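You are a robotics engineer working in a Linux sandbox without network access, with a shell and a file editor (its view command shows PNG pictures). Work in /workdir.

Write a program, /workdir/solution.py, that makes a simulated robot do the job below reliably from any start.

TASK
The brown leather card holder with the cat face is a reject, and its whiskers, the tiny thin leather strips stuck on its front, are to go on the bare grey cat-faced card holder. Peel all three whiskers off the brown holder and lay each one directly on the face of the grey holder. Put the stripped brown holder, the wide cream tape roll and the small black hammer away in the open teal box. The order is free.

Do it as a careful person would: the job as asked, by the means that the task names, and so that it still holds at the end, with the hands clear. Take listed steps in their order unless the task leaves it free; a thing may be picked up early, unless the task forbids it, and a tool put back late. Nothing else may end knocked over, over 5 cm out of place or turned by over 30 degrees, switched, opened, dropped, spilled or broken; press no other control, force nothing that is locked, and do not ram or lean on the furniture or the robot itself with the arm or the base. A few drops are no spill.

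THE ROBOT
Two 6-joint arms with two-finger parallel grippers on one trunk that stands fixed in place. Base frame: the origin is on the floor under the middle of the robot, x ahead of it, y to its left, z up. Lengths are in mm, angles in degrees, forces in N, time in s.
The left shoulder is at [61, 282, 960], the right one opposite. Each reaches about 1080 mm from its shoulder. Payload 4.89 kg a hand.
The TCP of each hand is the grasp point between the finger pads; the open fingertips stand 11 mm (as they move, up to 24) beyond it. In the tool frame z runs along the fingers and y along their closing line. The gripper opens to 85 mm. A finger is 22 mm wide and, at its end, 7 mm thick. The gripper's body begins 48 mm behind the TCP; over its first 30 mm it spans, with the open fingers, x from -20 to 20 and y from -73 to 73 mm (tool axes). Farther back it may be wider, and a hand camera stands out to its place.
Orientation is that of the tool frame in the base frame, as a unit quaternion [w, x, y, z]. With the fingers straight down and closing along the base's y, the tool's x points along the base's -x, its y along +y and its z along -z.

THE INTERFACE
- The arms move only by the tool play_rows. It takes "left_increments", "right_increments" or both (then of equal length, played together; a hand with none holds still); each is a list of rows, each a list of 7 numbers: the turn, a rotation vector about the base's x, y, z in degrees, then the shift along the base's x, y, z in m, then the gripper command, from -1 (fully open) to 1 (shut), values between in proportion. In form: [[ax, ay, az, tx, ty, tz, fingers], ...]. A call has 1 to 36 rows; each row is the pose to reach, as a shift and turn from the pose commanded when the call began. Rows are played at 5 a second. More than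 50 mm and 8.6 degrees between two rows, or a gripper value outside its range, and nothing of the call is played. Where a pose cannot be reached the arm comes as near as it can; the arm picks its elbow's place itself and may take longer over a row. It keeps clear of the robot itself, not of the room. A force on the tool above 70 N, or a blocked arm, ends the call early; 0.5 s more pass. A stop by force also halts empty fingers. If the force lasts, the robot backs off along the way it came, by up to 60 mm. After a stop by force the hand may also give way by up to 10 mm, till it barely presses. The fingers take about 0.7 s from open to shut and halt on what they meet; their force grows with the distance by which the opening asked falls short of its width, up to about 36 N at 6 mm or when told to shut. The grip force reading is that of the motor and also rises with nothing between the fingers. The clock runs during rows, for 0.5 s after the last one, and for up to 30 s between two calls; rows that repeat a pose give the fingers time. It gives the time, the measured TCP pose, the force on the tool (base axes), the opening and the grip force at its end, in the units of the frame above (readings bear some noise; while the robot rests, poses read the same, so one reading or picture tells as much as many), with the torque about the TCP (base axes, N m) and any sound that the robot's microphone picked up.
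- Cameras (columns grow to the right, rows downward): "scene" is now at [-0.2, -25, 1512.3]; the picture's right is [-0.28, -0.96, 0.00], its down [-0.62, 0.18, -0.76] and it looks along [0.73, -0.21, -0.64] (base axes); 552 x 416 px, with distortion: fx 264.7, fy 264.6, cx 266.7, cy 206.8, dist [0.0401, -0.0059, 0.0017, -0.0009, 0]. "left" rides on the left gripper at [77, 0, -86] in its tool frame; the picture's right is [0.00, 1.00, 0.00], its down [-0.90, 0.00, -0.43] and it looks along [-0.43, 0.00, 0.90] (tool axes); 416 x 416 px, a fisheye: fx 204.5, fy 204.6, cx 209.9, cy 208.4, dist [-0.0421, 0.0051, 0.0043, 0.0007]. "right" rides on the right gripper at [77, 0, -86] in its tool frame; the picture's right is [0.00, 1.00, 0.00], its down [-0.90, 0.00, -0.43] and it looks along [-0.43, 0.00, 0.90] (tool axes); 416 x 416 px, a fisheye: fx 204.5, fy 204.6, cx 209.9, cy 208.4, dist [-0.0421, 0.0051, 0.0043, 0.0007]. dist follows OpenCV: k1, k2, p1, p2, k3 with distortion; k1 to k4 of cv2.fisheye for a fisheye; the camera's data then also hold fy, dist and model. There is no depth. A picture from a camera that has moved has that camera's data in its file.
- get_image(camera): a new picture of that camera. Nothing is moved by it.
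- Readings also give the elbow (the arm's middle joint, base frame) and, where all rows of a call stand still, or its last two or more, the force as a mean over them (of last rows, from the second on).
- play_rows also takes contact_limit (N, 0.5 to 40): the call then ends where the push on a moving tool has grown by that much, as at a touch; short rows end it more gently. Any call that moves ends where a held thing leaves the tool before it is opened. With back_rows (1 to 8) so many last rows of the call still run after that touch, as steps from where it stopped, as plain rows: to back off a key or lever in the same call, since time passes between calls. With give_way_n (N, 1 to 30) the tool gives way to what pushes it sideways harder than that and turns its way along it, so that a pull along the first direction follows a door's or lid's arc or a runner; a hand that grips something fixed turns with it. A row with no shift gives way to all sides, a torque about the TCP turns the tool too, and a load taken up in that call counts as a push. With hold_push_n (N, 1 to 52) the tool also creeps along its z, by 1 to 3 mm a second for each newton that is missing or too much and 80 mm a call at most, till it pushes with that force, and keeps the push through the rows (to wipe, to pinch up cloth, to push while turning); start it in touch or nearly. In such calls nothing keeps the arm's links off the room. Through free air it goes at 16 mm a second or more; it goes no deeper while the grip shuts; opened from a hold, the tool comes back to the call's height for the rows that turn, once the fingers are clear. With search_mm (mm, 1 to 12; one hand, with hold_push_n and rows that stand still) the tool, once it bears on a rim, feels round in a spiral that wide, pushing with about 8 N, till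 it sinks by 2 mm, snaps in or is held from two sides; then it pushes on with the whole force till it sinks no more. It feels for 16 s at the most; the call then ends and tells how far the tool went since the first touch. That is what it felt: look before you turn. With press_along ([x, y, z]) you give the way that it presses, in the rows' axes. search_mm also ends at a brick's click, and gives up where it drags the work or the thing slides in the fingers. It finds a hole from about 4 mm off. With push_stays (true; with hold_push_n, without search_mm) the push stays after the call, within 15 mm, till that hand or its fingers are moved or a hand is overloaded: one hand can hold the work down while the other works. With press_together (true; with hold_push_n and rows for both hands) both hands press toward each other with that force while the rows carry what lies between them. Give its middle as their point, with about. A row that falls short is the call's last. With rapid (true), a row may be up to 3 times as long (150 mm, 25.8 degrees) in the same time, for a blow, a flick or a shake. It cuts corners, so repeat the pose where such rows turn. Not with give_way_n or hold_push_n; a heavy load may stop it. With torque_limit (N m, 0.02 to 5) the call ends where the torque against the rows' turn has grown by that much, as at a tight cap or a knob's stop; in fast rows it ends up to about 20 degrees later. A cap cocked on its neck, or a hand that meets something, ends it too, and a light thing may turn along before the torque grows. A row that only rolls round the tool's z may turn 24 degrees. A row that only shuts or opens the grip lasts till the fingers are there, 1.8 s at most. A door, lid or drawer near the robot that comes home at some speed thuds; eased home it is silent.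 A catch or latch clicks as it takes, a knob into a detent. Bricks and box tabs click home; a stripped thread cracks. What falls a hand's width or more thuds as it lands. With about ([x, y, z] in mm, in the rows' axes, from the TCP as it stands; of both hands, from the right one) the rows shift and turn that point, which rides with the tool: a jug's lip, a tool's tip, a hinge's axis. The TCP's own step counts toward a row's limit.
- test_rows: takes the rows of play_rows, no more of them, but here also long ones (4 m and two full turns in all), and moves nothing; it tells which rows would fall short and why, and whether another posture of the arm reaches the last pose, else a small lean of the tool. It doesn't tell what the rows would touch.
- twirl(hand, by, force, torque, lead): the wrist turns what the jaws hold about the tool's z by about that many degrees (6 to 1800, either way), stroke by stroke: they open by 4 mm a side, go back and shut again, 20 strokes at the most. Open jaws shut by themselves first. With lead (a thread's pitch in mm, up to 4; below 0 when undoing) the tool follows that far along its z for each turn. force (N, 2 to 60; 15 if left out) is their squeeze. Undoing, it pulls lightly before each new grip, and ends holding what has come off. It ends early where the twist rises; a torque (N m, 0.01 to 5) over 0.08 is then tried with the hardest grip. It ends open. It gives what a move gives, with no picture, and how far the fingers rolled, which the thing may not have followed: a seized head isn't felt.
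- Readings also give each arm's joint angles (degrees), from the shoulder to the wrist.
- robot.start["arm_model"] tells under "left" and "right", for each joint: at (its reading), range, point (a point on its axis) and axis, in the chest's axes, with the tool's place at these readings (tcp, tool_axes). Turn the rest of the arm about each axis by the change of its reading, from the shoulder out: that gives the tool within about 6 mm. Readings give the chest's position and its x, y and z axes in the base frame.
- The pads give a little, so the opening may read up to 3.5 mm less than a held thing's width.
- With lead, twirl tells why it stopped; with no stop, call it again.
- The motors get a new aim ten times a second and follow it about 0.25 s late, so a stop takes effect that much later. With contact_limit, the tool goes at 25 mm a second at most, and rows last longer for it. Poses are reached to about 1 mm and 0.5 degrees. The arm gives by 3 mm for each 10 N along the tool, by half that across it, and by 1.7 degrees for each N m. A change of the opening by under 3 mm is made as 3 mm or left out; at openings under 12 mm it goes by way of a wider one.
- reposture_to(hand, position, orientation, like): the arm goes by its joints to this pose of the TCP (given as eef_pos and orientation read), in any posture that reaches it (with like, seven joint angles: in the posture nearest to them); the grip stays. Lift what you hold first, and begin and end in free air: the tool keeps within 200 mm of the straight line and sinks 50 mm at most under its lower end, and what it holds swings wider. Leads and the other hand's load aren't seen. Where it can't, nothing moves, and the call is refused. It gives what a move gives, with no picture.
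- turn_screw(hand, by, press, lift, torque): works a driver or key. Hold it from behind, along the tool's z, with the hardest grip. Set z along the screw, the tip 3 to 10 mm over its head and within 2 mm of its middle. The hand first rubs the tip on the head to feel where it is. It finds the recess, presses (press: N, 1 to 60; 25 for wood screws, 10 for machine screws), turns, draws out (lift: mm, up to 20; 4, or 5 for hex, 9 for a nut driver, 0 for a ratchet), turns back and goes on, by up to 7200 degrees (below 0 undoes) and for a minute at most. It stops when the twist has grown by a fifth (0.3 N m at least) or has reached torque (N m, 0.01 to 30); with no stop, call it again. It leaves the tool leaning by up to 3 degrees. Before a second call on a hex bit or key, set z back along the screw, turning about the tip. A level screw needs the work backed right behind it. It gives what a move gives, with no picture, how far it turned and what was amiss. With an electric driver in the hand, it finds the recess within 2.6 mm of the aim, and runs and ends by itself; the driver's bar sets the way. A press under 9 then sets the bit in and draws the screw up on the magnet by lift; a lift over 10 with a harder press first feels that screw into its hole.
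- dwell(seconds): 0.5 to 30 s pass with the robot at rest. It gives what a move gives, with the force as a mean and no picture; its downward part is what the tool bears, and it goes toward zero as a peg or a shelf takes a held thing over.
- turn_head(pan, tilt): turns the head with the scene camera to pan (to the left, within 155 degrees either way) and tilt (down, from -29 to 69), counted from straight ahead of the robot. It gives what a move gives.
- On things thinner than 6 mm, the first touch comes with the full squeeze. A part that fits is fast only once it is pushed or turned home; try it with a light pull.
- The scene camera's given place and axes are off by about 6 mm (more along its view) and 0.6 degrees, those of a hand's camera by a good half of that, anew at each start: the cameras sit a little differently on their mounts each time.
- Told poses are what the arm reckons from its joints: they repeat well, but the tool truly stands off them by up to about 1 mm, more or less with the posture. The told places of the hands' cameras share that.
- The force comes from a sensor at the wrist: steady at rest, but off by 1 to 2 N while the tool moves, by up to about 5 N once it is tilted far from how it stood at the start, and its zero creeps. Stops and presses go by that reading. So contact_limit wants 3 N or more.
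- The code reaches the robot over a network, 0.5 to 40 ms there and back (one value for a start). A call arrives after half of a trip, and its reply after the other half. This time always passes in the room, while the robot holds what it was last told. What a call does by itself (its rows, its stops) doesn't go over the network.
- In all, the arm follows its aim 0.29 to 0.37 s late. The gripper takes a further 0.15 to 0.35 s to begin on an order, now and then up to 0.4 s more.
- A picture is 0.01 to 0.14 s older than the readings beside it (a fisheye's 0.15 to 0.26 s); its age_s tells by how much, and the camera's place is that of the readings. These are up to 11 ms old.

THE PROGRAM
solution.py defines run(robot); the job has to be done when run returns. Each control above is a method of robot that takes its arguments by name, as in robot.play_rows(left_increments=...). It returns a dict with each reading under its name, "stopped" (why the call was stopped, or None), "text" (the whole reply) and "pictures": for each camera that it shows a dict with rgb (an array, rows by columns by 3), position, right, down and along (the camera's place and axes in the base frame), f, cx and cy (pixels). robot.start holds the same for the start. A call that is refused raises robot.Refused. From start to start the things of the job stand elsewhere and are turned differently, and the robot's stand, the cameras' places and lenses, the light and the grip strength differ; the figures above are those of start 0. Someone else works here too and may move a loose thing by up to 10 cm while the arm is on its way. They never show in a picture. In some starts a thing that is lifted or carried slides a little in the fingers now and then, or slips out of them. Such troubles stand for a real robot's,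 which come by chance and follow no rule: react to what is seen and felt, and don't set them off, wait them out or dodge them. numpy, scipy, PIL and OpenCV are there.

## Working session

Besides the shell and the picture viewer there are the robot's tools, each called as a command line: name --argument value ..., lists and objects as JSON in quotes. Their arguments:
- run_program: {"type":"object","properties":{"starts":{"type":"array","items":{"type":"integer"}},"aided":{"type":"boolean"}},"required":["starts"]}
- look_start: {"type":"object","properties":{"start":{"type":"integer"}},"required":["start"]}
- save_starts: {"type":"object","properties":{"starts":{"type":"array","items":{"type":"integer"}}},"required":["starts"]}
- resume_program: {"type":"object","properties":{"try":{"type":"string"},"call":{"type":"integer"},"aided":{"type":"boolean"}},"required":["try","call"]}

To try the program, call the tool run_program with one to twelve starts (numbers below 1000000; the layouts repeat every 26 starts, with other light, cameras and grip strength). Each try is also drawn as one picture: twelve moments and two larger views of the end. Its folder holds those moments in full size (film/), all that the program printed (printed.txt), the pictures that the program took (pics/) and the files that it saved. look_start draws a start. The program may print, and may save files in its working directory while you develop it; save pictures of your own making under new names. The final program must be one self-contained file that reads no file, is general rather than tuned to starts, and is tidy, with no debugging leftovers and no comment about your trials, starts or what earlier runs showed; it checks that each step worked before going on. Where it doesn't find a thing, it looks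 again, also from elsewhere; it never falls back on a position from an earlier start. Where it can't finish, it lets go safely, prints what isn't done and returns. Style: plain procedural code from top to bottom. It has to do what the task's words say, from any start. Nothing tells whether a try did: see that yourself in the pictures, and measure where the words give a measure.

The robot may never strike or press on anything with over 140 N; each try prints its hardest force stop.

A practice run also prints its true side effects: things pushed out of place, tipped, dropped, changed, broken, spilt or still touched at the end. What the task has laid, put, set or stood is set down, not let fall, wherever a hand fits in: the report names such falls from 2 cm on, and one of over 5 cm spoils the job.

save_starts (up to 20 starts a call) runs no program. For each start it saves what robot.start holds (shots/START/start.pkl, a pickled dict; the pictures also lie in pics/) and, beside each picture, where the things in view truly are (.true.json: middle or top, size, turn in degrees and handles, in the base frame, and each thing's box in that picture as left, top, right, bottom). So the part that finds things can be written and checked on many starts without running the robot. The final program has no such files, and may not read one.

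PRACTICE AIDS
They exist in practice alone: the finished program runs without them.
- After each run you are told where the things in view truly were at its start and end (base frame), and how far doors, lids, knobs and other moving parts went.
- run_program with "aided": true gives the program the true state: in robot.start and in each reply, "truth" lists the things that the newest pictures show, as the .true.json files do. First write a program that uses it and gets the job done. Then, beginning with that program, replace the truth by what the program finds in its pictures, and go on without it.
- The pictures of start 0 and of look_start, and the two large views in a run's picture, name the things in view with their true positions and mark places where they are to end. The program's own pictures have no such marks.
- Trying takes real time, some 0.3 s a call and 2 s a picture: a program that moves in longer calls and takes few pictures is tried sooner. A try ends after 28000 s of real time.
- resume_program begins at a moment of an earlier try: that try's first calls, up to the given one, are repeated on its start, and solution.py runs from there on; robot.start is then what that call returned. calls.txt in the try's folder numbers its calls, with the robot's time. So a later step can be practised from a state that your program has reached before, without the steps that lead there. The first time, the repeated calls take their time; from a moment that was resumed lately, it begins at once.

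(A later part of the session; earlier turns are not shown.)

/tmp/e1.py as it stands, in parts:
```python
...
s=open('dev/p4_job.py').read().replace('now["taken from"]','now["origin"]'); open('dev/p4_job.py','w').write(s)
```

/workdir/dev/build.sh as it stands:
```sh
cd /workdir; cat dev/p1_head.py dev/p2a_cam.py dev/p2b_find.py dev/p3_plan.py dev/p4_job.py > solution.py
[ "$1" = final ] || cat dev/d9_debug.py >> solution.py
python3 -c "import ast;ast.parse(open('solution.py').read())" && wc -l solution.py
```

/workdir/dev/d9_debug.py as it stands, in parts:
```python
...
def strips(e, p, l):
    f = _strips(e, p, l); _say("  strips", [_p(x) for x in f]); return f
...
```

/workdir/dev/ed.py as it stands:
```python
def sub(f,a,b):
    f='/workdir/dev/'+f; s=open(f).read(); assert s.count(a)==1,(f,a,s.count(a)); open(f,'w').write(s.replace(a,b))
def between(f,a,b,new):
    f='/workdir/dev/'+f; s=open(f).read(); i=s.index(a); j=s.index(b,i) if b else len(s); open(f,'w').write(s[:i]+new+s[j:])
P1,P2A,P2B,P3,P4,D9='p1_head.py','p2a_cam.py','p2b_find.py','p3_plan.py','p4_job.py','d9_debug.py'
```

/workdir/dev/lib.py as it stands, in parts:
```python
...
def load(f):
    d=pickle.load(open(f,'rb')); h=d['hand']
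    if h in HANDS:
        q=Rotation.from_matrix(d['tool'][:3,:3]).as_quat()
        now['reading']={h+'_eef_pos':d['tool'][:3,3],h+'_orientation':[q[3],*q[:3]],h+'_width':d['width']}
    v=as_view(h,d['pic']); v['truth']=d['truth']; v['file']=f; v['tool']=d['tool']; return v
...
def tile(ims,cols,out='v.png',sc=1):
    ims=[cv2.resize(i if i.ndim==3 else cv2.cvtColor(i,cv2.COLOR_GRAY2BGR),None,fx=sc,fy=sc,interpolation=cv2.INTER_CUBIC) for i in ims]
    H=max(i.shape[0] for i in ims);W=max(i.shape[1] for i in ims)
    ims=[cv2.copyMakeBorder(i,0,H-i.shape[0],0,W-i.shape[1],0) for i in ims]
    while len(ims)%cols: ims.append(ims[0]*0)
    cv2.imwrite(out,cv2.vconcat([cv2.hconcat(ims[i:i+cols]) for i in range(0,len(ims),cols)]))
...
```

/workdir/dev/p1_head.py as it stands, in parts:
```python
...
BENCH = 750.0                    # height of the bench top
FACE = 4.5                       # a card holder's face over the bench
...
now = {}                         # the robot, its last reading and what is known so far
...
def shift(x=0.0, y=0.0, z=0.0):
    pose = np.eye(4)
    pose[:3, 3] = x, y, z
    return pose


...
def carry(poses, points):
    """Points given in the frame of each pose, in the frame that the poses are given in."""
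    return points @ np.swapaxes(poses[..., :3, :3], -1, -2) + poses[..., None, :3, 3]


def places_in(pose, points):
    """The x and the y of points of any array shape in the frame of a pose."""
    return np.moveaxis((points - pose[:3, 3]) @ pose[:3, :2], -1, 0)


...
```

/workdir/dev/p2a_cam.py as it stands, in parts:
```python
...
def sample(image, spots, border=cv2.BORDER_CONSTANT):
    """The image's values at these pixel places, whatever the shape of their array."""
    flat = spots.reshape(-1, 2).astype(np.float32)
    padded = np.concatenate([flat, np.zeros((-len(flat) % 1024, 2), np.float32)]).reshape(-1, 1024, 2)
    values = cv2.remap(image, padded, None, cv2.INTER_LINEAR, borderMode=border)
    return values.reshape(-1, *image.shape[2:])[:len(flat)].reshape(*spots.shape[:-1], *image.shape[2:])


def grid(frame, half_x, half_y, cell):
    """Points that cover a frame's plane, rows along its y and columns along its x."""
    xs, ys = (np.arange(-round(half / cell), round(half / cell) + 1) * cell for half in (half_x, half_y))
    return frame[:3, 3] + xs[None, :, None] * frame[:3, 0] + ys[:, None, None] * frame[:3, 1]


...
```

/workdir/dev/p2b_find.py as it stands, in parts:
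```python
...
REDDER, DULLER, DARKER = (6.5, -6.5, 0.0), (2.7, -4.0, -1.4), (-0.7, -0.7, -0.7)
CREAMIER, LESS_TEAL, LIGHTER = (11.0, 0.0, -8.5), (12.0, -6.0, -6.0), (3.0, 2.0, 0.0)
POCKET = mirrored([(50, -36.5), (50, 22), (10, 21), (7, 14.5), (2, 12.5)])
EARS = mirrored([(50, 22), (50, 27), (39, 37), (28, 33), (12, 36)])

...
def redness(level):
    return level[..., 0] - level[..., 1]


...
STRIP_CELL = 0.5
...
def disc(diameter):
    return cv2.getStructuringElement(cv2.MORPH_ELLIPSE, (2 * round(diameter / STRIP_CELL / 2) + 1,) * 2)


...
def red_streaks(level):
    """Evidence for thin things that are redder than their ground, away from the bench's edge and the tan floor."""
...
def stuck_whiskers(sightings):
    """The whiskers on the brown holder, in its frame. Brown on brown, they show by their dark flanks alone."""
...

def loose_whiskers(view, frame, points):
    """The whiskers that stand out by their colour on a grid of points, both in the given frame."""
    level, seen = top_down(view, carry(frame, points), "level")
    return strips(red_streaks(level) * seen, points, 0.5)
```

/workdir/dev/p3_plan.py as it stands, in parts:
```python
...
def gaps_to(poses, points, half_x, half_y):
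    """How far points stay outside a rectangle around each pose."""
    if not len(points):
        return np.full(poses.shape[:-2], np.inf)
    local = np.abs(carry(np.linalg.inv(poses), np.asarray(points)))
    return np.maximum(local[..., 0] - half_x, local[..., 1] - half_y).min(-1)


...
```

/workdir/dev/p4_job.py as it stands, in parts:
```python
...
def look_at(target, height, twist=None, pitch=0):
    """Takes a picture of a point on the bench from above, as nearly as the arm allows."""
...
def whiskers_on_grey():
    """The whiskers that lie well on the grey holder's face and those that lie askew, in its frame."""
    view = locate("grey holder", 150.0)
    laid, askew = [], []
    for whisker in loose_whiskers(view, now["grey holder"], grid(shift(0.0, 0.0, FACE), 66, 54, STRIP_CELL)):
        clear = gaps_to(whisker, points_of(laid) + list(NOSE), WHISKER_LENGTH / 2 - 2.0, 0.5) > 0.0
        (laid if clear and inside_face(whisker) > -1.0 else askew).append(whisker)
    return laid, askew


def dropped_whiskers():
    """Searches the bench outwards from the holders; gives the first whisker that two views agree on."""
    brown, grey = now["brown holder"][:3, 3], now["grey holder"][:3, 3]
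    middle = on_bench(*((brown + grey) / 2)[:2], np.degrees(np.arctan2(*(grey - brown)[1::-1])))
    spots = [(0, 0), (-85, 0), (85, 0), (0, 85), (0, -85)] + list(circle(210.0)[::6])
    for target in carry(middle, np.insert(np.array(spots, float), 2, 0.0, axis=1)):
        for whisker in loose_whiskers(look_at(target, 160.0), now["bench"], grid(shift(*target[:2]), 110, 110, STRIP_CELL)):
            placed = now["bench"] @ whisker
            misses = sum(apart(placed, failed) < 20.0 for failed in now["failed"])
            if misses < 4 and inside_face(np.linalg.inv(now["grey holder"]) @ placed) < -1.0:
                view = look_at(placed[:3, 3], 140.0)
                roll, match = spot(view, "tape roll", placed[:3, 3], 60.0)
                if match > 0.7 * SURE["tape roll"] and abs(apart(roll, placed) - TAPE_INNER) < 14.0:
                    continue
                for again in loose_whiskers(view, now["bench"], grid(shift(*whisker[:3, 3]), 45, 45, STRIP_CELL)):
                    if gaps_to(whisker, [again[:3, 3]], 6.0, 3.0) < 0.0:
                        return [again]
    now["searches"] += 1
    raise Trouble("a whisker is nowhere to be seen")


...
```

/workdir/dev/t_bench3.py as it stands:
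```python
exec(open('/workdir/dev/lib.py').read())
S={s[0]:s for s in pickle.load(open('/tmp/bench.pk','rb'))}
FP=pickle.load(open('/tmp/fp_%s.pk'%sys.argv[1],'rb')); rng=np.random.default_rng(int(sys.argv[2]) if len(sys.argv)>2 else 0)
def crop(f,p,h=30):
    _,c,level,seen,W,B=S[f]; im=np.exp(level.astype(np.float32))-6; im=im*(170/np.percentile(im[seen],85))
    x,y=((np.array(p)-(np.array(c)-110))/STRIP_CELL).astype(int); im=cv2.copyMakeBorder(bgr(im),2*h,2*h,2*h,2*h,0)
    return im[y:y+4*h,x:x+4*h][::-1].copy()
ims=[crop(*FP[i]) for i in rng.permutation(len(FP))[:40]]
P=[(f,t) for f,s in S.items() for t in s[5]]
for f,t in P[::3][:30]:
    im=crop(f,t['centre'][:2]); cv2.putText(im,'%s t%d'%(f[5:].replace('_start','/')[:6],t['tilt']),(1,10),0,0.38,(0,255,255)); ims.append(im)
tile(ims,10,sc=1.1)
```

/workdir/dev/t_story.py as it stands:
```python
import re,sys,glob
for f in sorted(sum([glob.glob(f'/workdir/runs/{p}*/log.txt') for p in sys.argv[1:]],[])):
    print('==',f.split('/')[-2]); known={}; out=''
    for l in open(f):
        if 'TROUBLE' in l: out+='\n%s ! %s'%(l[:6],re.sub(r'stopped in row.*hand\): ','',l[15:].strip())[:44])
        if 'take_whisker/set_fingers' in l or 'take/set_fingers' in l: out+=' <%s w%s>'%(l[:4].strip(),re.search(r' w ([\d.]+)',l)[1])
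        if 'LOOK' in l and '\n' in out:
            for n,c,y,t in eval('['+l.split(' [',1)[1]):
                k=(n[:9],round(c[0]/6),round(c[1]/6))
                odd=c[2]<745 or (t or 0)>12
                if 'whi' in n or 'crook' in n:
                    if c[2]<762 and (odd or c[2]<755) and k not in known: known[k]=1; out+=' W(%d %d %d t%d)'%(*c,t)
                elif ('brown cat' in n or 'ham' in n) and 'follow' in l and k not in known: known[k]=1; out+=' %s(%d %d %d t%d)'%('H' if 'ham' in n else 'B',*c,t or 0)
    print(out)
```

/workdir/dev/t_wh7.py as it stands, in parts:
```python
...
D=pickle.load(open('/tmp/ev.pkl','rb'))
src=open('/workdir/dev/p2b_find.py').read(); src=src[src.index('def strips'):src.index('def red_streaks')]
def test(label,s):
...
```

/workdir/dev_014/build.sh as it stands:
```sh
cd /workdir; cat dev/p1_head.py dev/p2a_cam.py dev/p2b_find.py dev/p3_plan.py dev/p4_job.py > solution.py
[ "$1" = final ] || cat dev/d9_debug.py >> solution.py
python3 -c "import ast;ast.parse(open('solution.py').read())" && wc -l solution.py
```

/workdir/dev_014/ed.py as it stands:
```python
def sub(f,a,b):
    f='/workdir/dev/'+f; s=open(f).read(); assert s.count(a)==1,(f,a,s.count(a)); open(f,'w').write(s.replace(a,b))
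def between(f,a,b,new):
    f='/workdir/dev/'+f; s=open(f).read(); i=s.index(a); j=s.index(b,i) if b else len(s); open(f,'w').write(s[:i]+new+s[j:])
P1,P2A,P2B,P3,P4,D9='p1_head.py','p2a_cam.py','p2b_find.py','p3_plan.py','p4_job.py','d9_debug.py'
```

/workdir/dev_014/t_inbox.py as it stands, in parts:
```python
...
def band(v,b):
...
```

View /workdir/v.png

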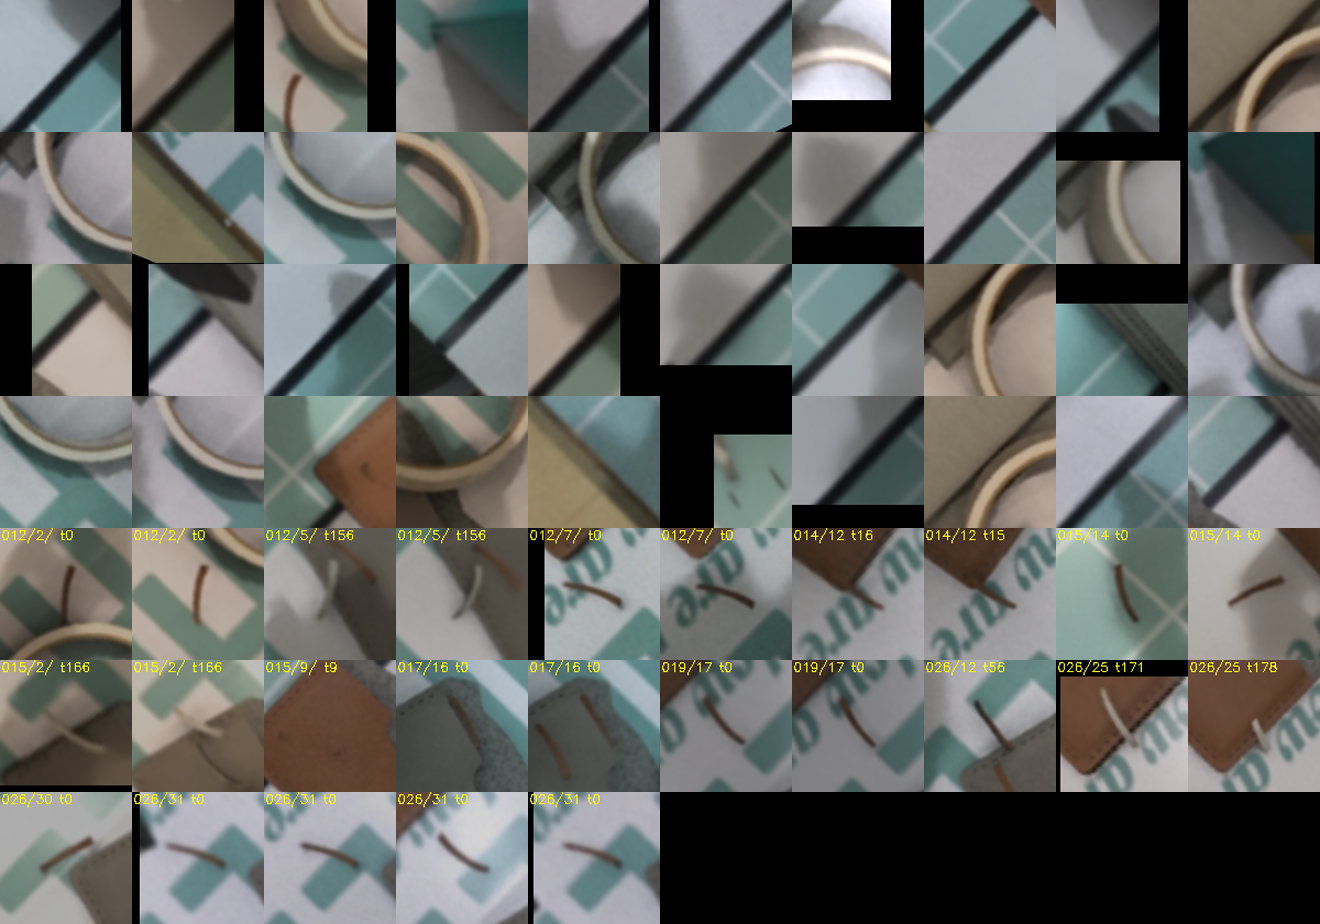

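```bash
cd /workdir; cat > dev/t_bench2.py <<'EOF'
exec(open('/workdir/dev/lib.py').read())
cv2.setNumThreads(1)
S=pickle.load(open('/tmp/bench.pk','rb'))
def floor_of(level):
    red=cv2.GaussianBlur(redness(level),(0,0),1.0)
    floor=(level[...,1]-level[...,2]>np.maximum(red+0.12,0.27)).astype(np.uint8)
    return cv2.dilate(cv2.erode(floor,disc(6.0)),disc(44.0))
def short_only(e,thr,size):
    n,lab,st,_=cv2.connectedComponentsWithStats((e>thr).astype(np.uint8))
    return e*((np.hypot(st[:,2],st[:,3])<size/STRIP_CELL)[lab])
def cueB(level,seen,lo=0.03,sc=0.08,tint=0.0,thr=0.25,size=42):
    sm=cv2.GaussianBlur(level,(0,0),1.0)
    d=cv2.morphologyEx(sm,cv2.MORPH_BLACKHAT,disc(7.0))
    e=np.clip((d@np.float32([-1,.5,.5])-lo)/sc,0,1)
    if tint is not None: e=e*(sm@np.float32([1,-.5,-.5])>tint)
    return short_only(e*seen,thr,size)*(floor_of(level)==0)
cues={'A':lambda l,s:red_streaks(l),'B':cueB,'Bn':lambda l,s:cueB(l,s,tint=None),'AB':lambda l,s:np.maximum(red_streaks(l),cueB(l,s))}
for name in sys.argv[1:]:
    t0=time.time(); cue=cues[name] if name in cues else eval('lambda l,s:'+name); hit=miss=0; M=[]; FP=[]; E=[]
    for f,c,level,seen,W,B in S:
        level=level.astype(np.float32); P=grid(shift(*c,BENCH),110,110,STRIP_CELL); F=strips(cue(level,seen)*seen,P,0.5)
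        for t in B:
            x,y=((np.array(t['centre'][:2])-P[0,0,:2])/STRIP_CELL).astype(int)
            if seen[max(y-24,0):y+24,max(x-24,0):x+24].mean()<0.9 or t['tilt']>100 or f[5:].startswith('015_start9'): continue
            g=min([np.linalg.norm(p[:2,3]-t['centre'][:2]) for p in F]+[99])
            if g<8: hit+=1; E.append(g)
            else: M.append(f[5:].replace('_start','/')[:10]+' t%d'%t['tilt'])
        FP+=[(f,p[:2,3]) for p in F if min([np.linalg.norm(p[:2,3]-t['centre'][:2]) for t in W]+[99])>12]
    print(name,'hit',hit,'err %.1f %.1f'%(np.mean(E),np.max(E)),'miss',len(M),M[:12],'FP',len(FP),'%.0fs'%(time.time()-t0),flush=True); pickle.dump(FP,open('/tmp/fp_%s.pk'%name[:2],'wb'))
EOF
export OMP_NUM_THREADS=1; timeout 560 python3 dev/t_bench2.py B A & timeout 560 python3 dev/t_bench2.py Bn AB; wait
```

```text
B hit 49 err 1.8 3.8 miss 0 [] FP 173 260s
Bn hit 49 err 1.6 3.7 miss 0 [] FP 412 362s
A hit 30 err 3.0 6.4 miss 19 ['012/7/20_s t0', '012/7/26_m t0', '014/12/13_ t16', '017/16/13_ t0', '017/16/23_ t0', '017/16/24_ t0', '017/16/26_ t0', '026/12/21_ t56', '026/12/26_ t56', '026/31/14_ t0', '026/31/21_ t0', '026/31/28_ t0'] FP 31 188s
```

```bash
cd /workdir; sed -i 's/for i in rng.permutation(len(FP))\[:40\]/for i in rng.permutation(len(FP))[:70]/; s/for f,t in P\[::3\]\[:30\]:/for f,t in []:/' dev/t_bench3.py; python3 dev/t_bench3.py B
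```

```text
(no output)
```

View /workdir/v.png

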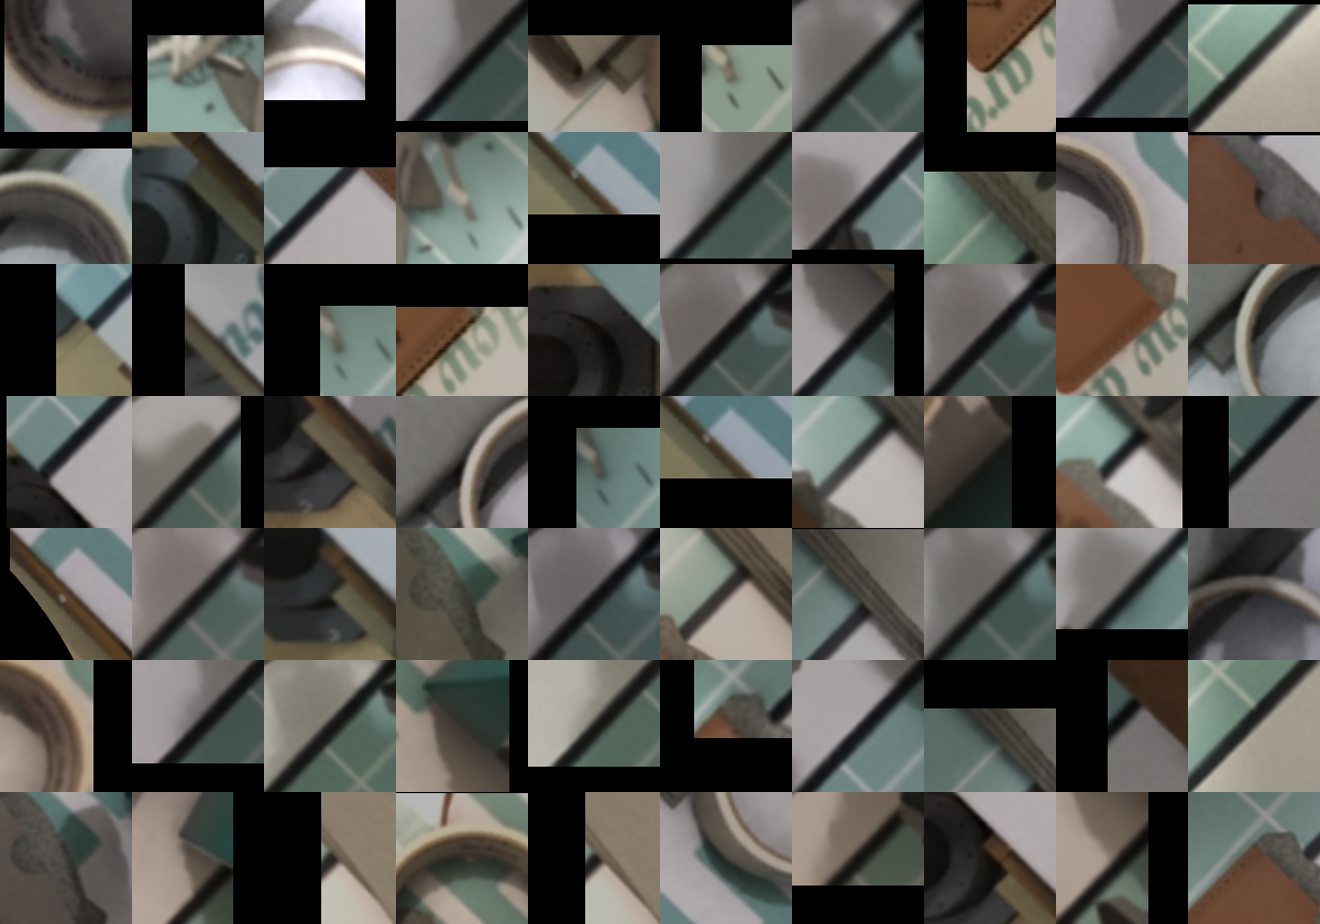

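```bash
cd /workdir; cat > dev/t_bench4.py <<'EOF'
src=open('/workdir/dev/t_bench2.py').read(); exec(src[:src.index('for name in sys.argv')])
k=int(sys.argv[1]); C=[]
for f,c,level,seen,W,B in S[k::2]:
    level=level.astype(np.float32); P=grid(shift(*c,BENCH),110,110,STRIP_CELL)
    for p in strips(cueB(level,seen)*seen,P,0.5):
        g,t=min([(np.linalg.norm(p[:2,3]-t['centre'][:2]),i) for i,t in enumerate(W)]+[(99,-1)])
        lab=0 if g>12 else 1 if W[t]['centre'][2]<754.5 and g<5 and W[t]['tilt']<100 else 2
        sp=(grid(p,34,16,STRIP_CELL)[...,:2]-P[0,0,:2])/STRIP_CELL
        C.append((lab,f,p,sample(level,sp),sample(seen.astype(np.uint8),sp)>0))
pickle.dump(C,open('/tmp/cand%d.pk'%k,'wb'))
EOF
export OMP_NUM_THREADS=1; timeout 560 python3 dev/t_bench4.py 0 & timeout 560 python3 dev/t_bench4.py 1; wait
cat > dev/t_bench5.py <<'EOF'
exec(open('/workdir/dev/lib.py').read())
C=pickle.load(open('/tmp/cand0.pk','rb'))+pickle.load(open('/tmp/cand1.pk','rb'))
X,Y=np.meshgrid(np.arange(-68,69)*.5,np.arange(-32,33)*.5)
def feats(level,seen):
    sm=cv2.GaussianBlur(level,(0,0),1.0); d=cv2.morphologyEx(sm,cv2.MORPH_BLACKHAT,disc(7.0))
    ch=d@np.float32([-1,.5,.5]); lu=d.mean(-1); band=np.abs(Y[:,0])<3; x=X[0]
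    i=np.argmax(np.where(band[:,None],ch,-9),0); j=np.arange(len(x)); mid=np.abs(x)<9
    c=np.median(ch[i,j][mid]); l=np.median(lu[i,j][mid]); own=np.median((sm@np.float32([1,-.5,-.5]))[i,j][mid])
    L=lu[np.abs(Y[:,0])<4].max(0); e=[np.median(L[(s*x>18)&(s*x<28)]) for s in (1,-1)]
    side=[np.median((sm.mean(-1))[(s*Y>4)&(s*Y<8)&(np.abs(X)<10)]) for s in (1,-1)]; lum=np.median(sm.mean(-1)[i,j][mid])
    return c,l,c/max(l,.02),own,max(e)/max(l,.02),min(e)/max(l,.02),min(side)-lum,seen[(np.abs(X)<24)&(np.abs(Y)<8)].mean()
F=np.array([feats(*c[3:]) for c in C]); lab=np.array([c[0] for c in C])
N='chroma luma ratio own maxend minend side seen'.split()
if __name__=='__main__':
  for k in (1,0):
    print('label',k,(lab==k).sum())
    for n,col in zip(N,F[lab==k].T): print('  %-7s'%n,np.percentile(col,[0,5,10,25,50,75,90,95,100]))
EOF
python3 dev/t_bench5.py
```

```text
label 1 62
  chroma  [0.14 0.16 0.17 0.22 0.26 0.3  0.34 0.39 0.41]
  luma    [0.22 0.3  0.37 0.47 0.65 0.7  0.75 0.78 0.8 ]
  ratio   [0.23 0.24 0.29 0.34 0.41 0.53 0.84 1.   1.06]
  own     [0.07 0.12 0.15 0.17 0.24 0.28 0.4  0.43 0.48]
  maxend  [0.   0.   0.01 0.03 0.11 0.19 0.31 0.44 0.74]
  minend  [0.   0.   0.   0.   0.01 0.04 0.06 0.09 0.19]
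  side    [0.22 0.29 0.33 0.42 0.68 0.77 0.82 0.83 0.93]
  seen    [0.67 0.75 0.82 0.99 1.   1.   1.   1.   1.  ]
label 0 173
  chroma  [0.   0.05 0.06 0.07 0.09 0.12 0.15 0.16 0.23]
  luma    [0.02 0.06 0.06 0.09 0.15 0.29 0.54 0.63 0.77]
  ratio   [0.08 0.13 0.17 0.35 0.7  0.99 1.27 1.33 1.5 ]
  own     [-0.02 -0.    0.    0.02  0.08  0.2   0.36  0.51  0.7 ]
  maxend  [ 0.    0.05  0.11  0.76  1.5   3.71  6.46  7.44 10.52]
  minend  [0.   0.   0.   0.   0.17 1.06 3.13 4.87 8.44]
  side    [-4.69 -1.91 -0.22  0.    0.1   0.28  0.55  0.79  0.92]
  seen    [0.34 0.61 0.65 0.78 1.   1.   1.   1.   1.  ]
```

```bash
cd /workdir; cat > /tmp/a.py <<'EOF'
__name__='x'
exec(open('/workdir/dev/t_bench5.py').read())
c,l,r,own,mx,mn,side,seen=F.T
for name,ok in [('chroma>.125',c>.125),('+side>.18',(c>.125)&(side>.18)),('+luma>.18',(c>.125)&(l>.18)),('side+maxend',(c>.125)&(side>.18)&(mx<.8)),('side own',(c>.125)&(side>.18)&(own>.05)),('all',(c>.125)&(side>.18)&(own>.05)&(mx<.8)),('c.1 luma maxend',(c>.12)&(l>.18)&(mx<.8))]:
    print(name,(ok&(lab==1)).sum(),(ok&(lab==0)).sum(),(ok&(lab==2)).sum(),(lab==2).sum())
ok=(c>.125)&(l>.18)&(lab==0)
ims=[]
for i in np.where(ok)[0]:
    im=np.exp(C[i][3])-6; im=bgr(im*170/np.percentile(im,85)); cv2.putText(im,'%.2f %.2f %.2f'%(c[i],mx[i],side[i]),(1,10),0,0.36,(0,255,255)); ims.append(im)
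tile(ims,5,sc=1.6)
EOF
python3 /tmp/a.py
```

```text
chroma>.125 62 41 152 169
+side>.18 62 18 99 169
+luma>.18 62 20 82 169
side+maxend 62 1 99 169
side own 62 13 99 169
all 62 1 99 169
c.1 luma maxend 62 2 82 169
```

View /workdir/v.png

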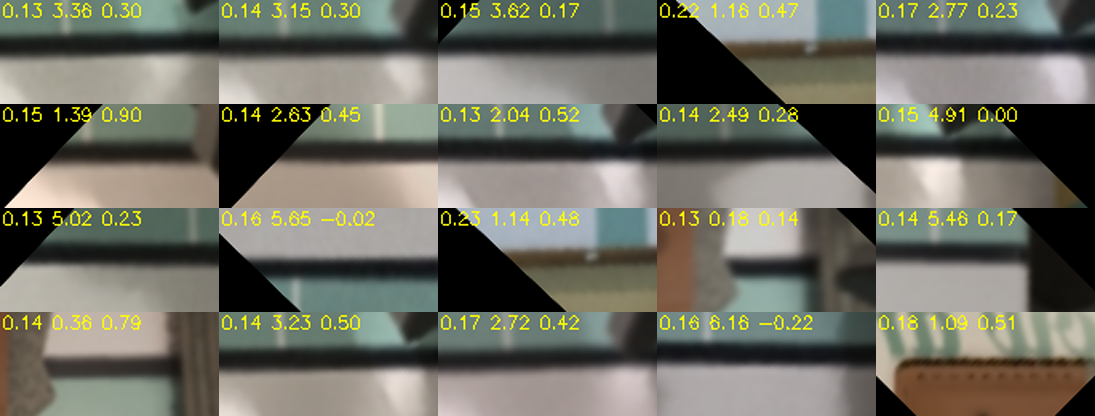

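```bash
cd /workdir; cat > /tmp/e.py <<'EOF'
exec(open('dev/ed.py').read())
between(P2B,'def loose_whiskers(',None,'''def laid_whiskers(view, holder):
    """The whiskers that stand out by their colour on and around the grey holder, in its frame."""
    points = grid(shift(0.0, 0.0, FACE), 66, 54, STRIP_CELL)
    level, seen = top_down(view, carry(holder, points), "level")
    return strips(red_streaks(level) * seen, points, 0.5)


def fallen_whiskers(view, centre, half):
    """The thin brown lines around a point of the bench that end where a whisker would, in the bench's frame."""
    points = grid(shift(*centre[:2]), half, half, STRIP_CELL)
    level, seen = top_down(view, carry(now["bench"], points), "level")
    level = cv2.GaussianBlur(level, (0, 0), 1.0)
    dark = cv2.morphologyEx(level, cv2.MORPH_BLACKHAT, disc(7.0))
    browner, darker = -dark @ BROWNER, dark.mean(-1)
    evidence = np.clip((browner - 0.05) / 0.08, 0.0, 1.0) * (darker > 0.1) * (level @ BROWNER > 0.02) * seen
    found = []
    for whisker in strips(evidence, points, 0.6):
        x, y = places_in(whisker, points)
        middle, *ends = [(np.abs(x - along) < 6.0) & (np.abs(y) < 4.0) for along in (0.0, -24.0, 24.0)]
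        if np.percentile(browner[middle], 90) > 0.12 and all(end.any() for end in ends):
            if max(np.percentile(darker[end], 80) for end in ends) < 0.8 * np.percentile(darker[middle], 80):
                found.append(whisker)
    return found
''')
sub(P2B,'CREAMIER, LESS_TEAL, LIGHTER = (11.0, 0.0, -8.5), (12.0, -6.0, -6.0), (3.0, 2.0, 0.0)\n','CREAMIER, LESS_TEAL, LIGHTER = (11.0, 0.0, -8.5), (12.0, -6.0, -6.0), (3.0, 2.0, 0.0)\nBROWNER = (1.0, -0.5, -0.5)\n')
sub(P4,'loose_whiskers(view, now["grey holder"], grid(shift(0.0, 0.0, FACE), 66, 54, STRIP_CELL))','laid_whiskers(view, now["grey holder"])')
sub(P4,'loose_whiskers(look_at(target, 160.0), now["bench"], grid(shift(*target[:2]), 110, 110, STRIP_CELL))','fallen_whiskers(look_at(target, 160.0), target, 120.0)')
between(P4,'''                view = look_at(placed[:3, 3], 140.0)
''','''                    if gaps_to(whisker, [again''','''                for again in fallen_whiskers(look_at(placed[:3, 3], 140.0), placed[:3, 3], 45.0):
''')
EOF
python3 /tmp/e.py; cat > dev/t_bench6.py <<'EOF'
exec(open('/workdir/dev/lib.py').read())
cv2.setNumThreads(1)
S=pickle.load(open('/tmp/bench.pk','rb')); now['bench']=shift(z=BENCH); k=int(sys.argv[1]); hit=0; M=[]; FP=[]; E=[]; t0=time.time()
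for f,c,level,seen,W,B in S[k::2]:
    top_down=lambda *a:(level.astype(np.float32),seen)
    F=fallen_whiskers(None,c,110)
    for t in B:
        x,y=((np.array(t['centre'][:2])-(c-110))/STRIP_CELL).astype(int)
        if seen[max(y-24,0):y+24,max(x-24,0):x+24].mean()<0.9 or t['tilt']>100 or f[5:].startswith('015_start9'): continue
        g=min([np.linalg.norm(p[:2,3]-t['centre'][:2]) for p in F]+[99])
        if g<8: hit+=1; E.append(g)
        else: M.append(f[5:].replace('_start','/')[:10]+' t%d'%t['tilt'])
    FP+=[(f,p[:2,3]) for p in F if min([np.linalg.norm(p[:2,3]-t['centre'][:2]) for t in W]+[99])>12]
print('hit',hit,'err %.1f %.1f'%(np.mean(E),np.max(E)),'miss',M,'FP',len(FP),'%.0fs'%(time.time()-t0)); pickle.dump(FP,open('/tmp/fp_%d.pk'%k,'wb'))
EOF
export OMP_NUM_THREADS=1; timeout 560 python3 dev/t_bench6.py 0 & timeout 560 python3 dev/t_bench6.py 1; wait
```

```text
hit 24 err 2.0 4.6 miss [] FP 21 190s
hit 25 err 1.8 4.4 miss [] FP 30 216s
```

```bash
cd /workdir; python3 -c "
import pickle; pickle.dump(pickle.load(open('/tmp/fp_0.pk','rb'))+pickle.load(open('/tmp/fp_1.pk','rb')),open('/tmp/fp_C.pk','wb'))"; python3 dev/t_bench3.py C
```

```text
(no output)
```

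View /workdir/v.png

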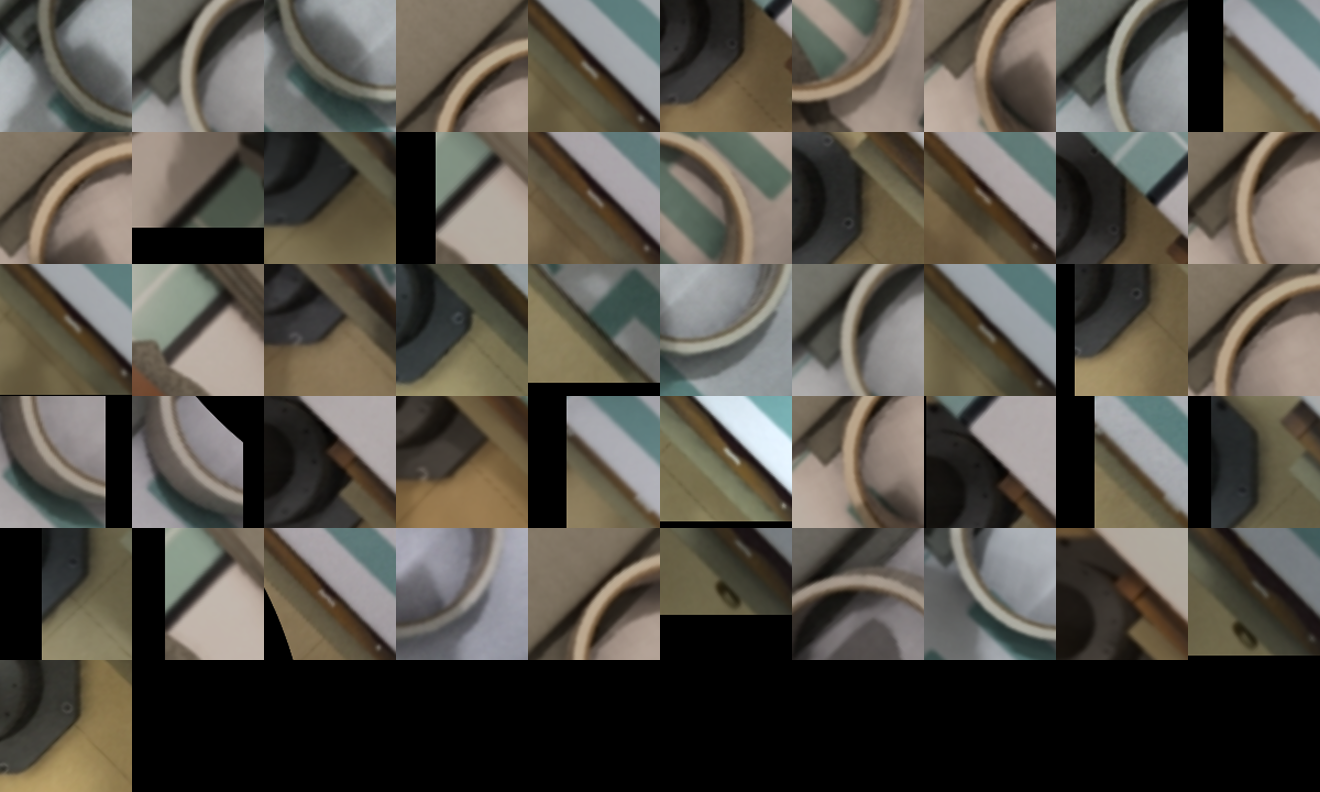

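```bash
cd /workdir; cat > /tmp/e.py <<'EOF'
exec(open('dev/ed.py').read())
between(P2B,'def red_streaks(','def stuck_whiskers(','''def over_bench(level):
    """Which cells of a top-down picture are well away from the tan floor, and so from the bench's edge."""
    floor = level[..., 1] - level[..., 2] > np.maximum(cv2.GaussianBlur(redness(level), (0, 0), 1.0) + 0.12, 0.27)
    return cv2.dilate(cv2.erode(floor.astype(np.uint8), disc(6.0)), disc(44.0)) == 0


def red_streaks(level):
    """Evidence for thin things that are redder than their ground."""
    red = cv2.GaussianBlur(redness(level), (0, 0), 1.0)
    ground = cv2.blur(cv2.morphologyEx(red, cv2.MORPH_OPEN, disc(8.0)), (9, 9))
    return np.clip((red - np.maximum(ground + 0.05, 0.1)) / 0.12, 0.0, 1.0) * over_bench(level)


''')
between(P2B,'''    level = cv2.GaussianBlur(level, (0, 0), 1.0)
    dark =''','''    found = []
    for whisker in strips(evidence, points, 0.6)''','''    smooth = cv2.GaussianBlur(level, (0, 0), 1.0)
    dark = cv2.morphologyEx(smooth, cv2.MORPH_BLACKHAT, disc(7.0))
    browner, darker = -dark @ BROWNER, dark.mean(-1)
    evidence = np.clip((browner - 0.03) / 0.08, 0.0, 1.0) * (smooth @ BROWNER > 0.02) * seen
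    _, patches, sizes, _ = cv2.connectedComponentsWithStats((evidence > 0.25).astype(np.uint8))
    evidence *= (np.hypot(sizes[:, 2], sizes[:, 3]) < 42.0 / STRIP_CELL)[patches] * (darker > 0.08) * over_bench(level)
''')
EOF
python3 /tmp/e.py; export OMP_NUM_THREADS=1; timeout 560 python3 dev/t_bench6.py 0 & timeout 560 python3 dev/t_bench6.py 1; wait;python3 -c "
import pickle; pickle.dump(pickle.load(open('/tmp/fp_0.pk','rb'))+pickle.load(open('/tmp/fp_1.pk','rb')),open('/tmp/fp_C.pk','wb'))"; python3 dev/t_bench3.py C
```

```text
hit 24 err 2.1 4.2 miss [] FP 3 115s
hit 24 err 1.9 4.1 miss ['026/31/14_ t0'] FP 1 123s
```

```bash
cd /workdir; cat > /tmp/a.py <<'EOF'
exec(open('/workdir/dev/lib.py').read())
import inspect
src=open('dev/p2b_find.py').read(); src=src[src.index('def fallen_whiskers'):].replace("        if np.percentile(browner","        print('   ',whisker[:2,3],'br %.2f'%np.percentile(browner[middle],90),'mid %.2f'%np.percentile(darker[middle],80),[round(np.percentile(darker[e],80),2) for e in ends if e.any()])\n        if np.percentile(browner")
exec(src)
S=pickle.load(open('/tmp/bench.pk','rb')); now['bench']=shift(z=BENCH); FP=pickle.load(open('/tmp/fp_C.pk','rb')); print(FP)
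for f,c,level,seen,W,B in S:
    if ('026_start31' in f and B) or f in [x[0] for x in FP]:
        top_down=lambda *a:(level.astype(np.float32),seen); print(f,[t['centre'] for t in B]); fallen_whiskers(None,c,110)
EOF
python3 /tmp/a.py
```

```text
[('runs/012_start2/28_move_whiskers-dropped_whiskers-look_at.pkl', array([578.65,  23.3 ])), ('runs/015_start2/12_top.pkl', array([595.  ,  72.15])), ('runs/026_start25/42_move_whiskers-dropped_whiskers-look_at.pkl', array([487.99,   5.62])), ('runs/026_start25/42_move_whiskers-dropped_whiskers-look_at.pkl', array([494.14, -10.69]))]
runs/012_start2/28_move_whiskers-dropped_whiskers-look_at.pkl [[702.0, -20.0, 752.0]]
    [701.98 -20.03] br 0.34 mid 0.62 [np.float32(0.0), np.float32(0.46)]
    [578.65  23.3 ] br 0.24 mid 0.48 [np.float32(0.0), np.float32(0.08)]
runs/015_start2/12_top.pkl [[659.0, -74.0, 754.0]]
    [595.    72.15] br 0.12 mid 0.75 [np.float32(0.07), np.float32(0.53)]
runs/026_start25/42_move_whiskers-dropped_whiskers-look_at.pkl [[599.0, 42.0, 752.0]]
    [655.94 -34.32] br 0.25 mid 0.19 [np.float32(0.01), np.float32(0.11)]
    [487.99   5.62] br 0.12 mid 0.46 [np.float32(0.28), np.float32(0.12)]
    [494.14 -10.69] br 0.18 mid 0.27 [np.float32(0.03), np.float32(0.02)]
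    [596.35  37.48] br 0.09 mid 0.11 [np.float32(0.2), np.float32(0.03)]
runs/026_start31/14_s-whiskers_on_grey-locate-follow-look_at.pkl [[676.0, -17.0, 752.0]]
    [676.07 -15.76] br 0.28 mid 0.31 [np.float32(0.02), np.float32(0.25)]
runs/026_start31/21_s-whiskers_on_grey-locate-follow-look_at.pkl [[676.0, -17.0, 752.0], [705.0, 21.0, 752.0]]
    [702.31  23.18] br 0.19 mid 0.54 [np.float32(0.01), np.float32(0.21)]
    [675.53 -15.3 ] br 0.31 mid 0.38 [np.float32(0.02), np.float32(0.16)]
runs/026_start31/28_s-whiskers_on_grey-locate-follow-look_at.pkl [[676.0, -17.0, 752.0], [705.0, 21.0, 752.0]]
    [702.37  23.21] br 0.14 mid 0.56 [np.float32(0.0), np.float32(0.16)]
    [675.03 -15.23] br 0.28 mid 0.38 [np.float32(0.02), np.float32(0.18)]
runs/026_start31/34_s-whiskers_on_grey-locate-follow-look_at.pkl [[676.0, -17.0, 752.0], [705.0, 21.0, 752.0]]
    [702.11  23.15] br 0.15 mid 0.57 [np.float32(0.0), np.float32(0.09)]
    [674.99 -15.52] br 0.29 mid 0.38 [np.float32(0.01), np.float32(0.17)]
runs/026_start31/40_s-whiskers_on_grey-locate-follow-look_at.pkl [[676.0, -17.0, 752.0], [705.0, 21.0, 752.0]]
    [702.05  23.33] br 0.15 mid 0.58 [np.float32(0.0), np.float32(0.09)]
    [675.1  -15.45] br 0.29 mid 0.37 [np.float32(0.02), np.float32(0.17)]
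runs/026_start31/48_s-whiskers_on_grey-locate-follow-look_at.pkl [[676.0, -17.0, 752.0], [705.0, 21.0, 752.0]]
    [701.74  23.72] br 0.13 mid 0.46 [np.float32(0.01), np.float32(0.05)]
    [674.21 -14.88] br 0.20 mid 0.33 [np.float32(0.02), np.float32(0.12)]
    [760.86 -26.09] br 0.23 mid 0.15 [np.float32(0.05), np.float32(0.01)]
```

View /workdir/v.png

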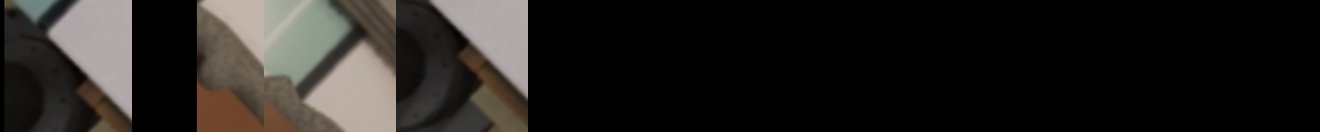

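```bash
cd /workdir; cat > /tmp/e.py <<'EOF'
exec(open('dev/ed.py').read())
between(P2B,'''        middle, *ends =''','''    return found
''' if False else None,'''        middle, *ends = [(np.abs(x - along) < 6.0) & (np.abs(y) < 4.0) for along in (0.0, -24.0, 24.0)]
        tint, shade = np.percentile(browner[middle], 90), np.percentile(darker[middle], 80)
        if tint > 0.12 and all(end.any() and np.percentile(darker[end], 80) < tint + shade / 2 for end in ends):
            found.append(whisker)
    return found
''')
EOF
python3 /tmp/e.py; python3 dev/t_story.py 021 025 019 017 | cut -c1-260; ls runs | cut -c1-3 | uniq -c | tail -12
```

```text
== 017_start0
 <69 w26.0> <98 w26.0> <125 w26.0> <159 w58.8>
 167.3 ! the box is not where it was B(725 57 755 t175) H(910 -201 758 t0) <348 w6.8> <407 w12.1> H(892 24 817 t30)
== 017_start11
 <70 w25.8> <98 w25.8> <124 w25.8> <157 w58.9>
 158.9 ! the held thing left the tool; the commanded  B(645 76 753 t0) H(963 -214 758 t0) <177 w58.9>
 182.8 ! the held thing left the tool; the commanded  W(744 -24 757 t19) B(780 14 754 t176) <352 w6.8> <402 w14.8> H(922 -12 816 t29)
== 017_start12
 <68 w26.1> <96 w26.1> <123 w26.1> <155 w58.9>
 162.1 ! the held thing left the tool; the commanded  B(779 73 850 t0) H(835 -199 758 t0) <266 w6.6>
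 280.8 ! the tape roll stopped short of the box's flo <311 w6.6>
 326.1 ! the tape roll stopped short of the box's flo <358 w6.6>
 373.7 ! the tape roll stopped short of the box's flo <406 w6.6>
 421.5 ! the tape roll stopped short of the box's flo <454 w6.6>
 469.2 ! the tape roll stopped short of the box's flo <501 w6.6>
 516.5 ! the tape roll stopped short of the box's flo <549 w6.6>
 564.3 ! the tape roll stopped short of the box's flo B(776 73 850 t0) <610 w15.2> B(771 79 850 t0) H(836 77 805 t37)
== 017_start15
 <69 w25.9> <97 w25.9> <124 w25.9> <156 w58.9> <193 w6.8> <239 w12.1>
== 017_start16
 <68 w26.0>
  73.5 ! the held thing left the tool; the commanded  W(654 94 753 t0) B(540 185 753 t0) H(824 -154 758 t0) <121 w26.0> <151 w26.0> <200 w20.8>
 200.5 ! the whisker is not between the fingers <262 w22.0>
 262.3 ! the whisker is not between the fingers W(651 100 753 t0) <312 w20.8>
 312.8 ! the whisker is not between the fingers <374 w20.0>
 374.9 ! the whisker is not between the fingers W(644 109 753 t0)
 458.2 ! a whisker is nowhere to be seen
 536.7 ! a whisker is nowhere to be seen <561 w58.8> B(808 90 757 t0) <607 w6.8> <654 w12.0> B(807 94 757 t0) H(802 97 804 t39)
== 017_start4
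 <70 w26.0> <97 w26.0> <123 w26.0> <155 w58.9> <192 w6.9> <237 w12.0>
== 019_start0
 <71 w26.0> <97 w26.0> <125 w26.0> <157 w58.8> <216 w6.8> <270 w12.1>
== 019_start11
 <71 w25.8> <95 w25.8> <119 w25.8> <149 w58.9> <217 w6.8> <264 w14.8>
== 019_start12
 <70 w26.1> <96 w26.1> <120 w26.1> <177 w58.9> <215 w6.6> <301 w12.1>
== 019_start16
 <71 w26.0> <97 w26.0> <120 w26.0>
 123.6 ! the held thing left the tool; the commanded  B(539 185 753 t0) H(824 -154 758 t0) <168 w26.0> <224 w58.8>
 227.8 ! the held thing left the tool; the commanded  B(678 145 766 t20) <401 w6.8> <454 w12.0> H(819 94 816 t29)
== 019_start17
 <68 w26.1> <93 w26.1>
  95.7 ! the held thing left the tool; the commanded  W(588 128 752 t0) B(538 185 753 t0) H(818 -136 758 t0) <137 w26.1> <168 w7.9> <172 w0.0>
 172.3 ! the whisker is not between the fingers <223 w5.6> <226 w3.3> <282 w58.7> B(806 101 757 t0) <321 w6.3> <372 w15.2> H(817 92 817 t29)
== 019_start19
 <68 w26.1> <93 w26.1> <120 w26.1> <178 w58.8> <218 w6.9> <300 w15.3>
== 021_start21
 <71 w26.0> <97 w26.0> <121 w26.0> <152 w58.7> <186 w6.8> <233 w12.0>
== 021_start22
 <70 w26.0> <95 w26.0> <119 w26.0> <151 w58.8> <211 w6.8> <259 w15.2>
== 021_start23
 <68 w25.9> <92 w25.9> <116 w25.9> <147 w58.9> <206 w6.7> <256 w15.2>
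== 021_start24
 <70 w25.9> <95 w25.9>
 100.1 ! the grey holder is not where it was <224 w6.7> <263 w12.2>
== 021_start25
 <72 w25.9>
  74.2 ! the held thing left the tool; the commanded  <113 w25.9> <136 w25.9> <162 w25.9> <192 w58.9> <251 w6.8> <300 w15.1>
== 021_start42
 <69 w26.1> <93 w26.1>
  98.7 ! the grey holder is not where it was <216 w6.4> <267 w11.9>
== 025_start26
 <66 w25.9> <92 w25.9> <117 w25.9> <149 w58.8> <209 w6.3> <271 w11.8>
 276.0 ! the held thing left the tool; the commanded 
 286.0 ! neither arm can bring the hammer into the bo
 289.3 ! neither arm can bring the hammer into the bo
 292.7 ! neither arm can bring the hammer into the bo
 296.0 ! neither arm can bring the hammer into the bo
 299.2 ! neither arm can bring the hammer into the bo
 302.5 ! neither arm can bring the hammer into the bo
== 025_start27
 <68 w25.8> <92 w25.8> <119 w25.8> <151 w58.9> <191 w6.8> <236 w12.2>
== 025_start28
 <70 w25.9> <96 w7.3> <100 w3.5> <126 w25.9> <157 w58.9> <198 w6.8> <246 w14.9>
== 025_start29
 <71 w26.1> <96 w26.1> <124 w26.1> <156 w58.9> <195 w6.7> <237 w11.9>
== 025_start30
 <71 w26.0> <96 w26.0> <123 w26.0> <156 w58.8>
 158.3 ! the held thing left the tool; the commanded  <182 w52.8> <216 w6.8> <263 w12.0>
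== 025_start31
 <69 w26.0> <95 w26.0> <119 w26.0> <150 w58.9> <211 w6.5> <258 w14.9>
 261.2 ! the held thing left the tool; the commanded 
 272.3 ! the hammer is not where it was <289 w15.2>
 291.1 ! the held thing left the tool; the commanded  <308 w15.2>
      6 015
      3 016
      6 017
      4 018
      6 019
      3 020
      6 021
      1 022
      1 023
      1 024
      6 025
      6 026
```

```bash
cd /workdir; sh dev/build.sh
```

```text
1442 solution.py
```

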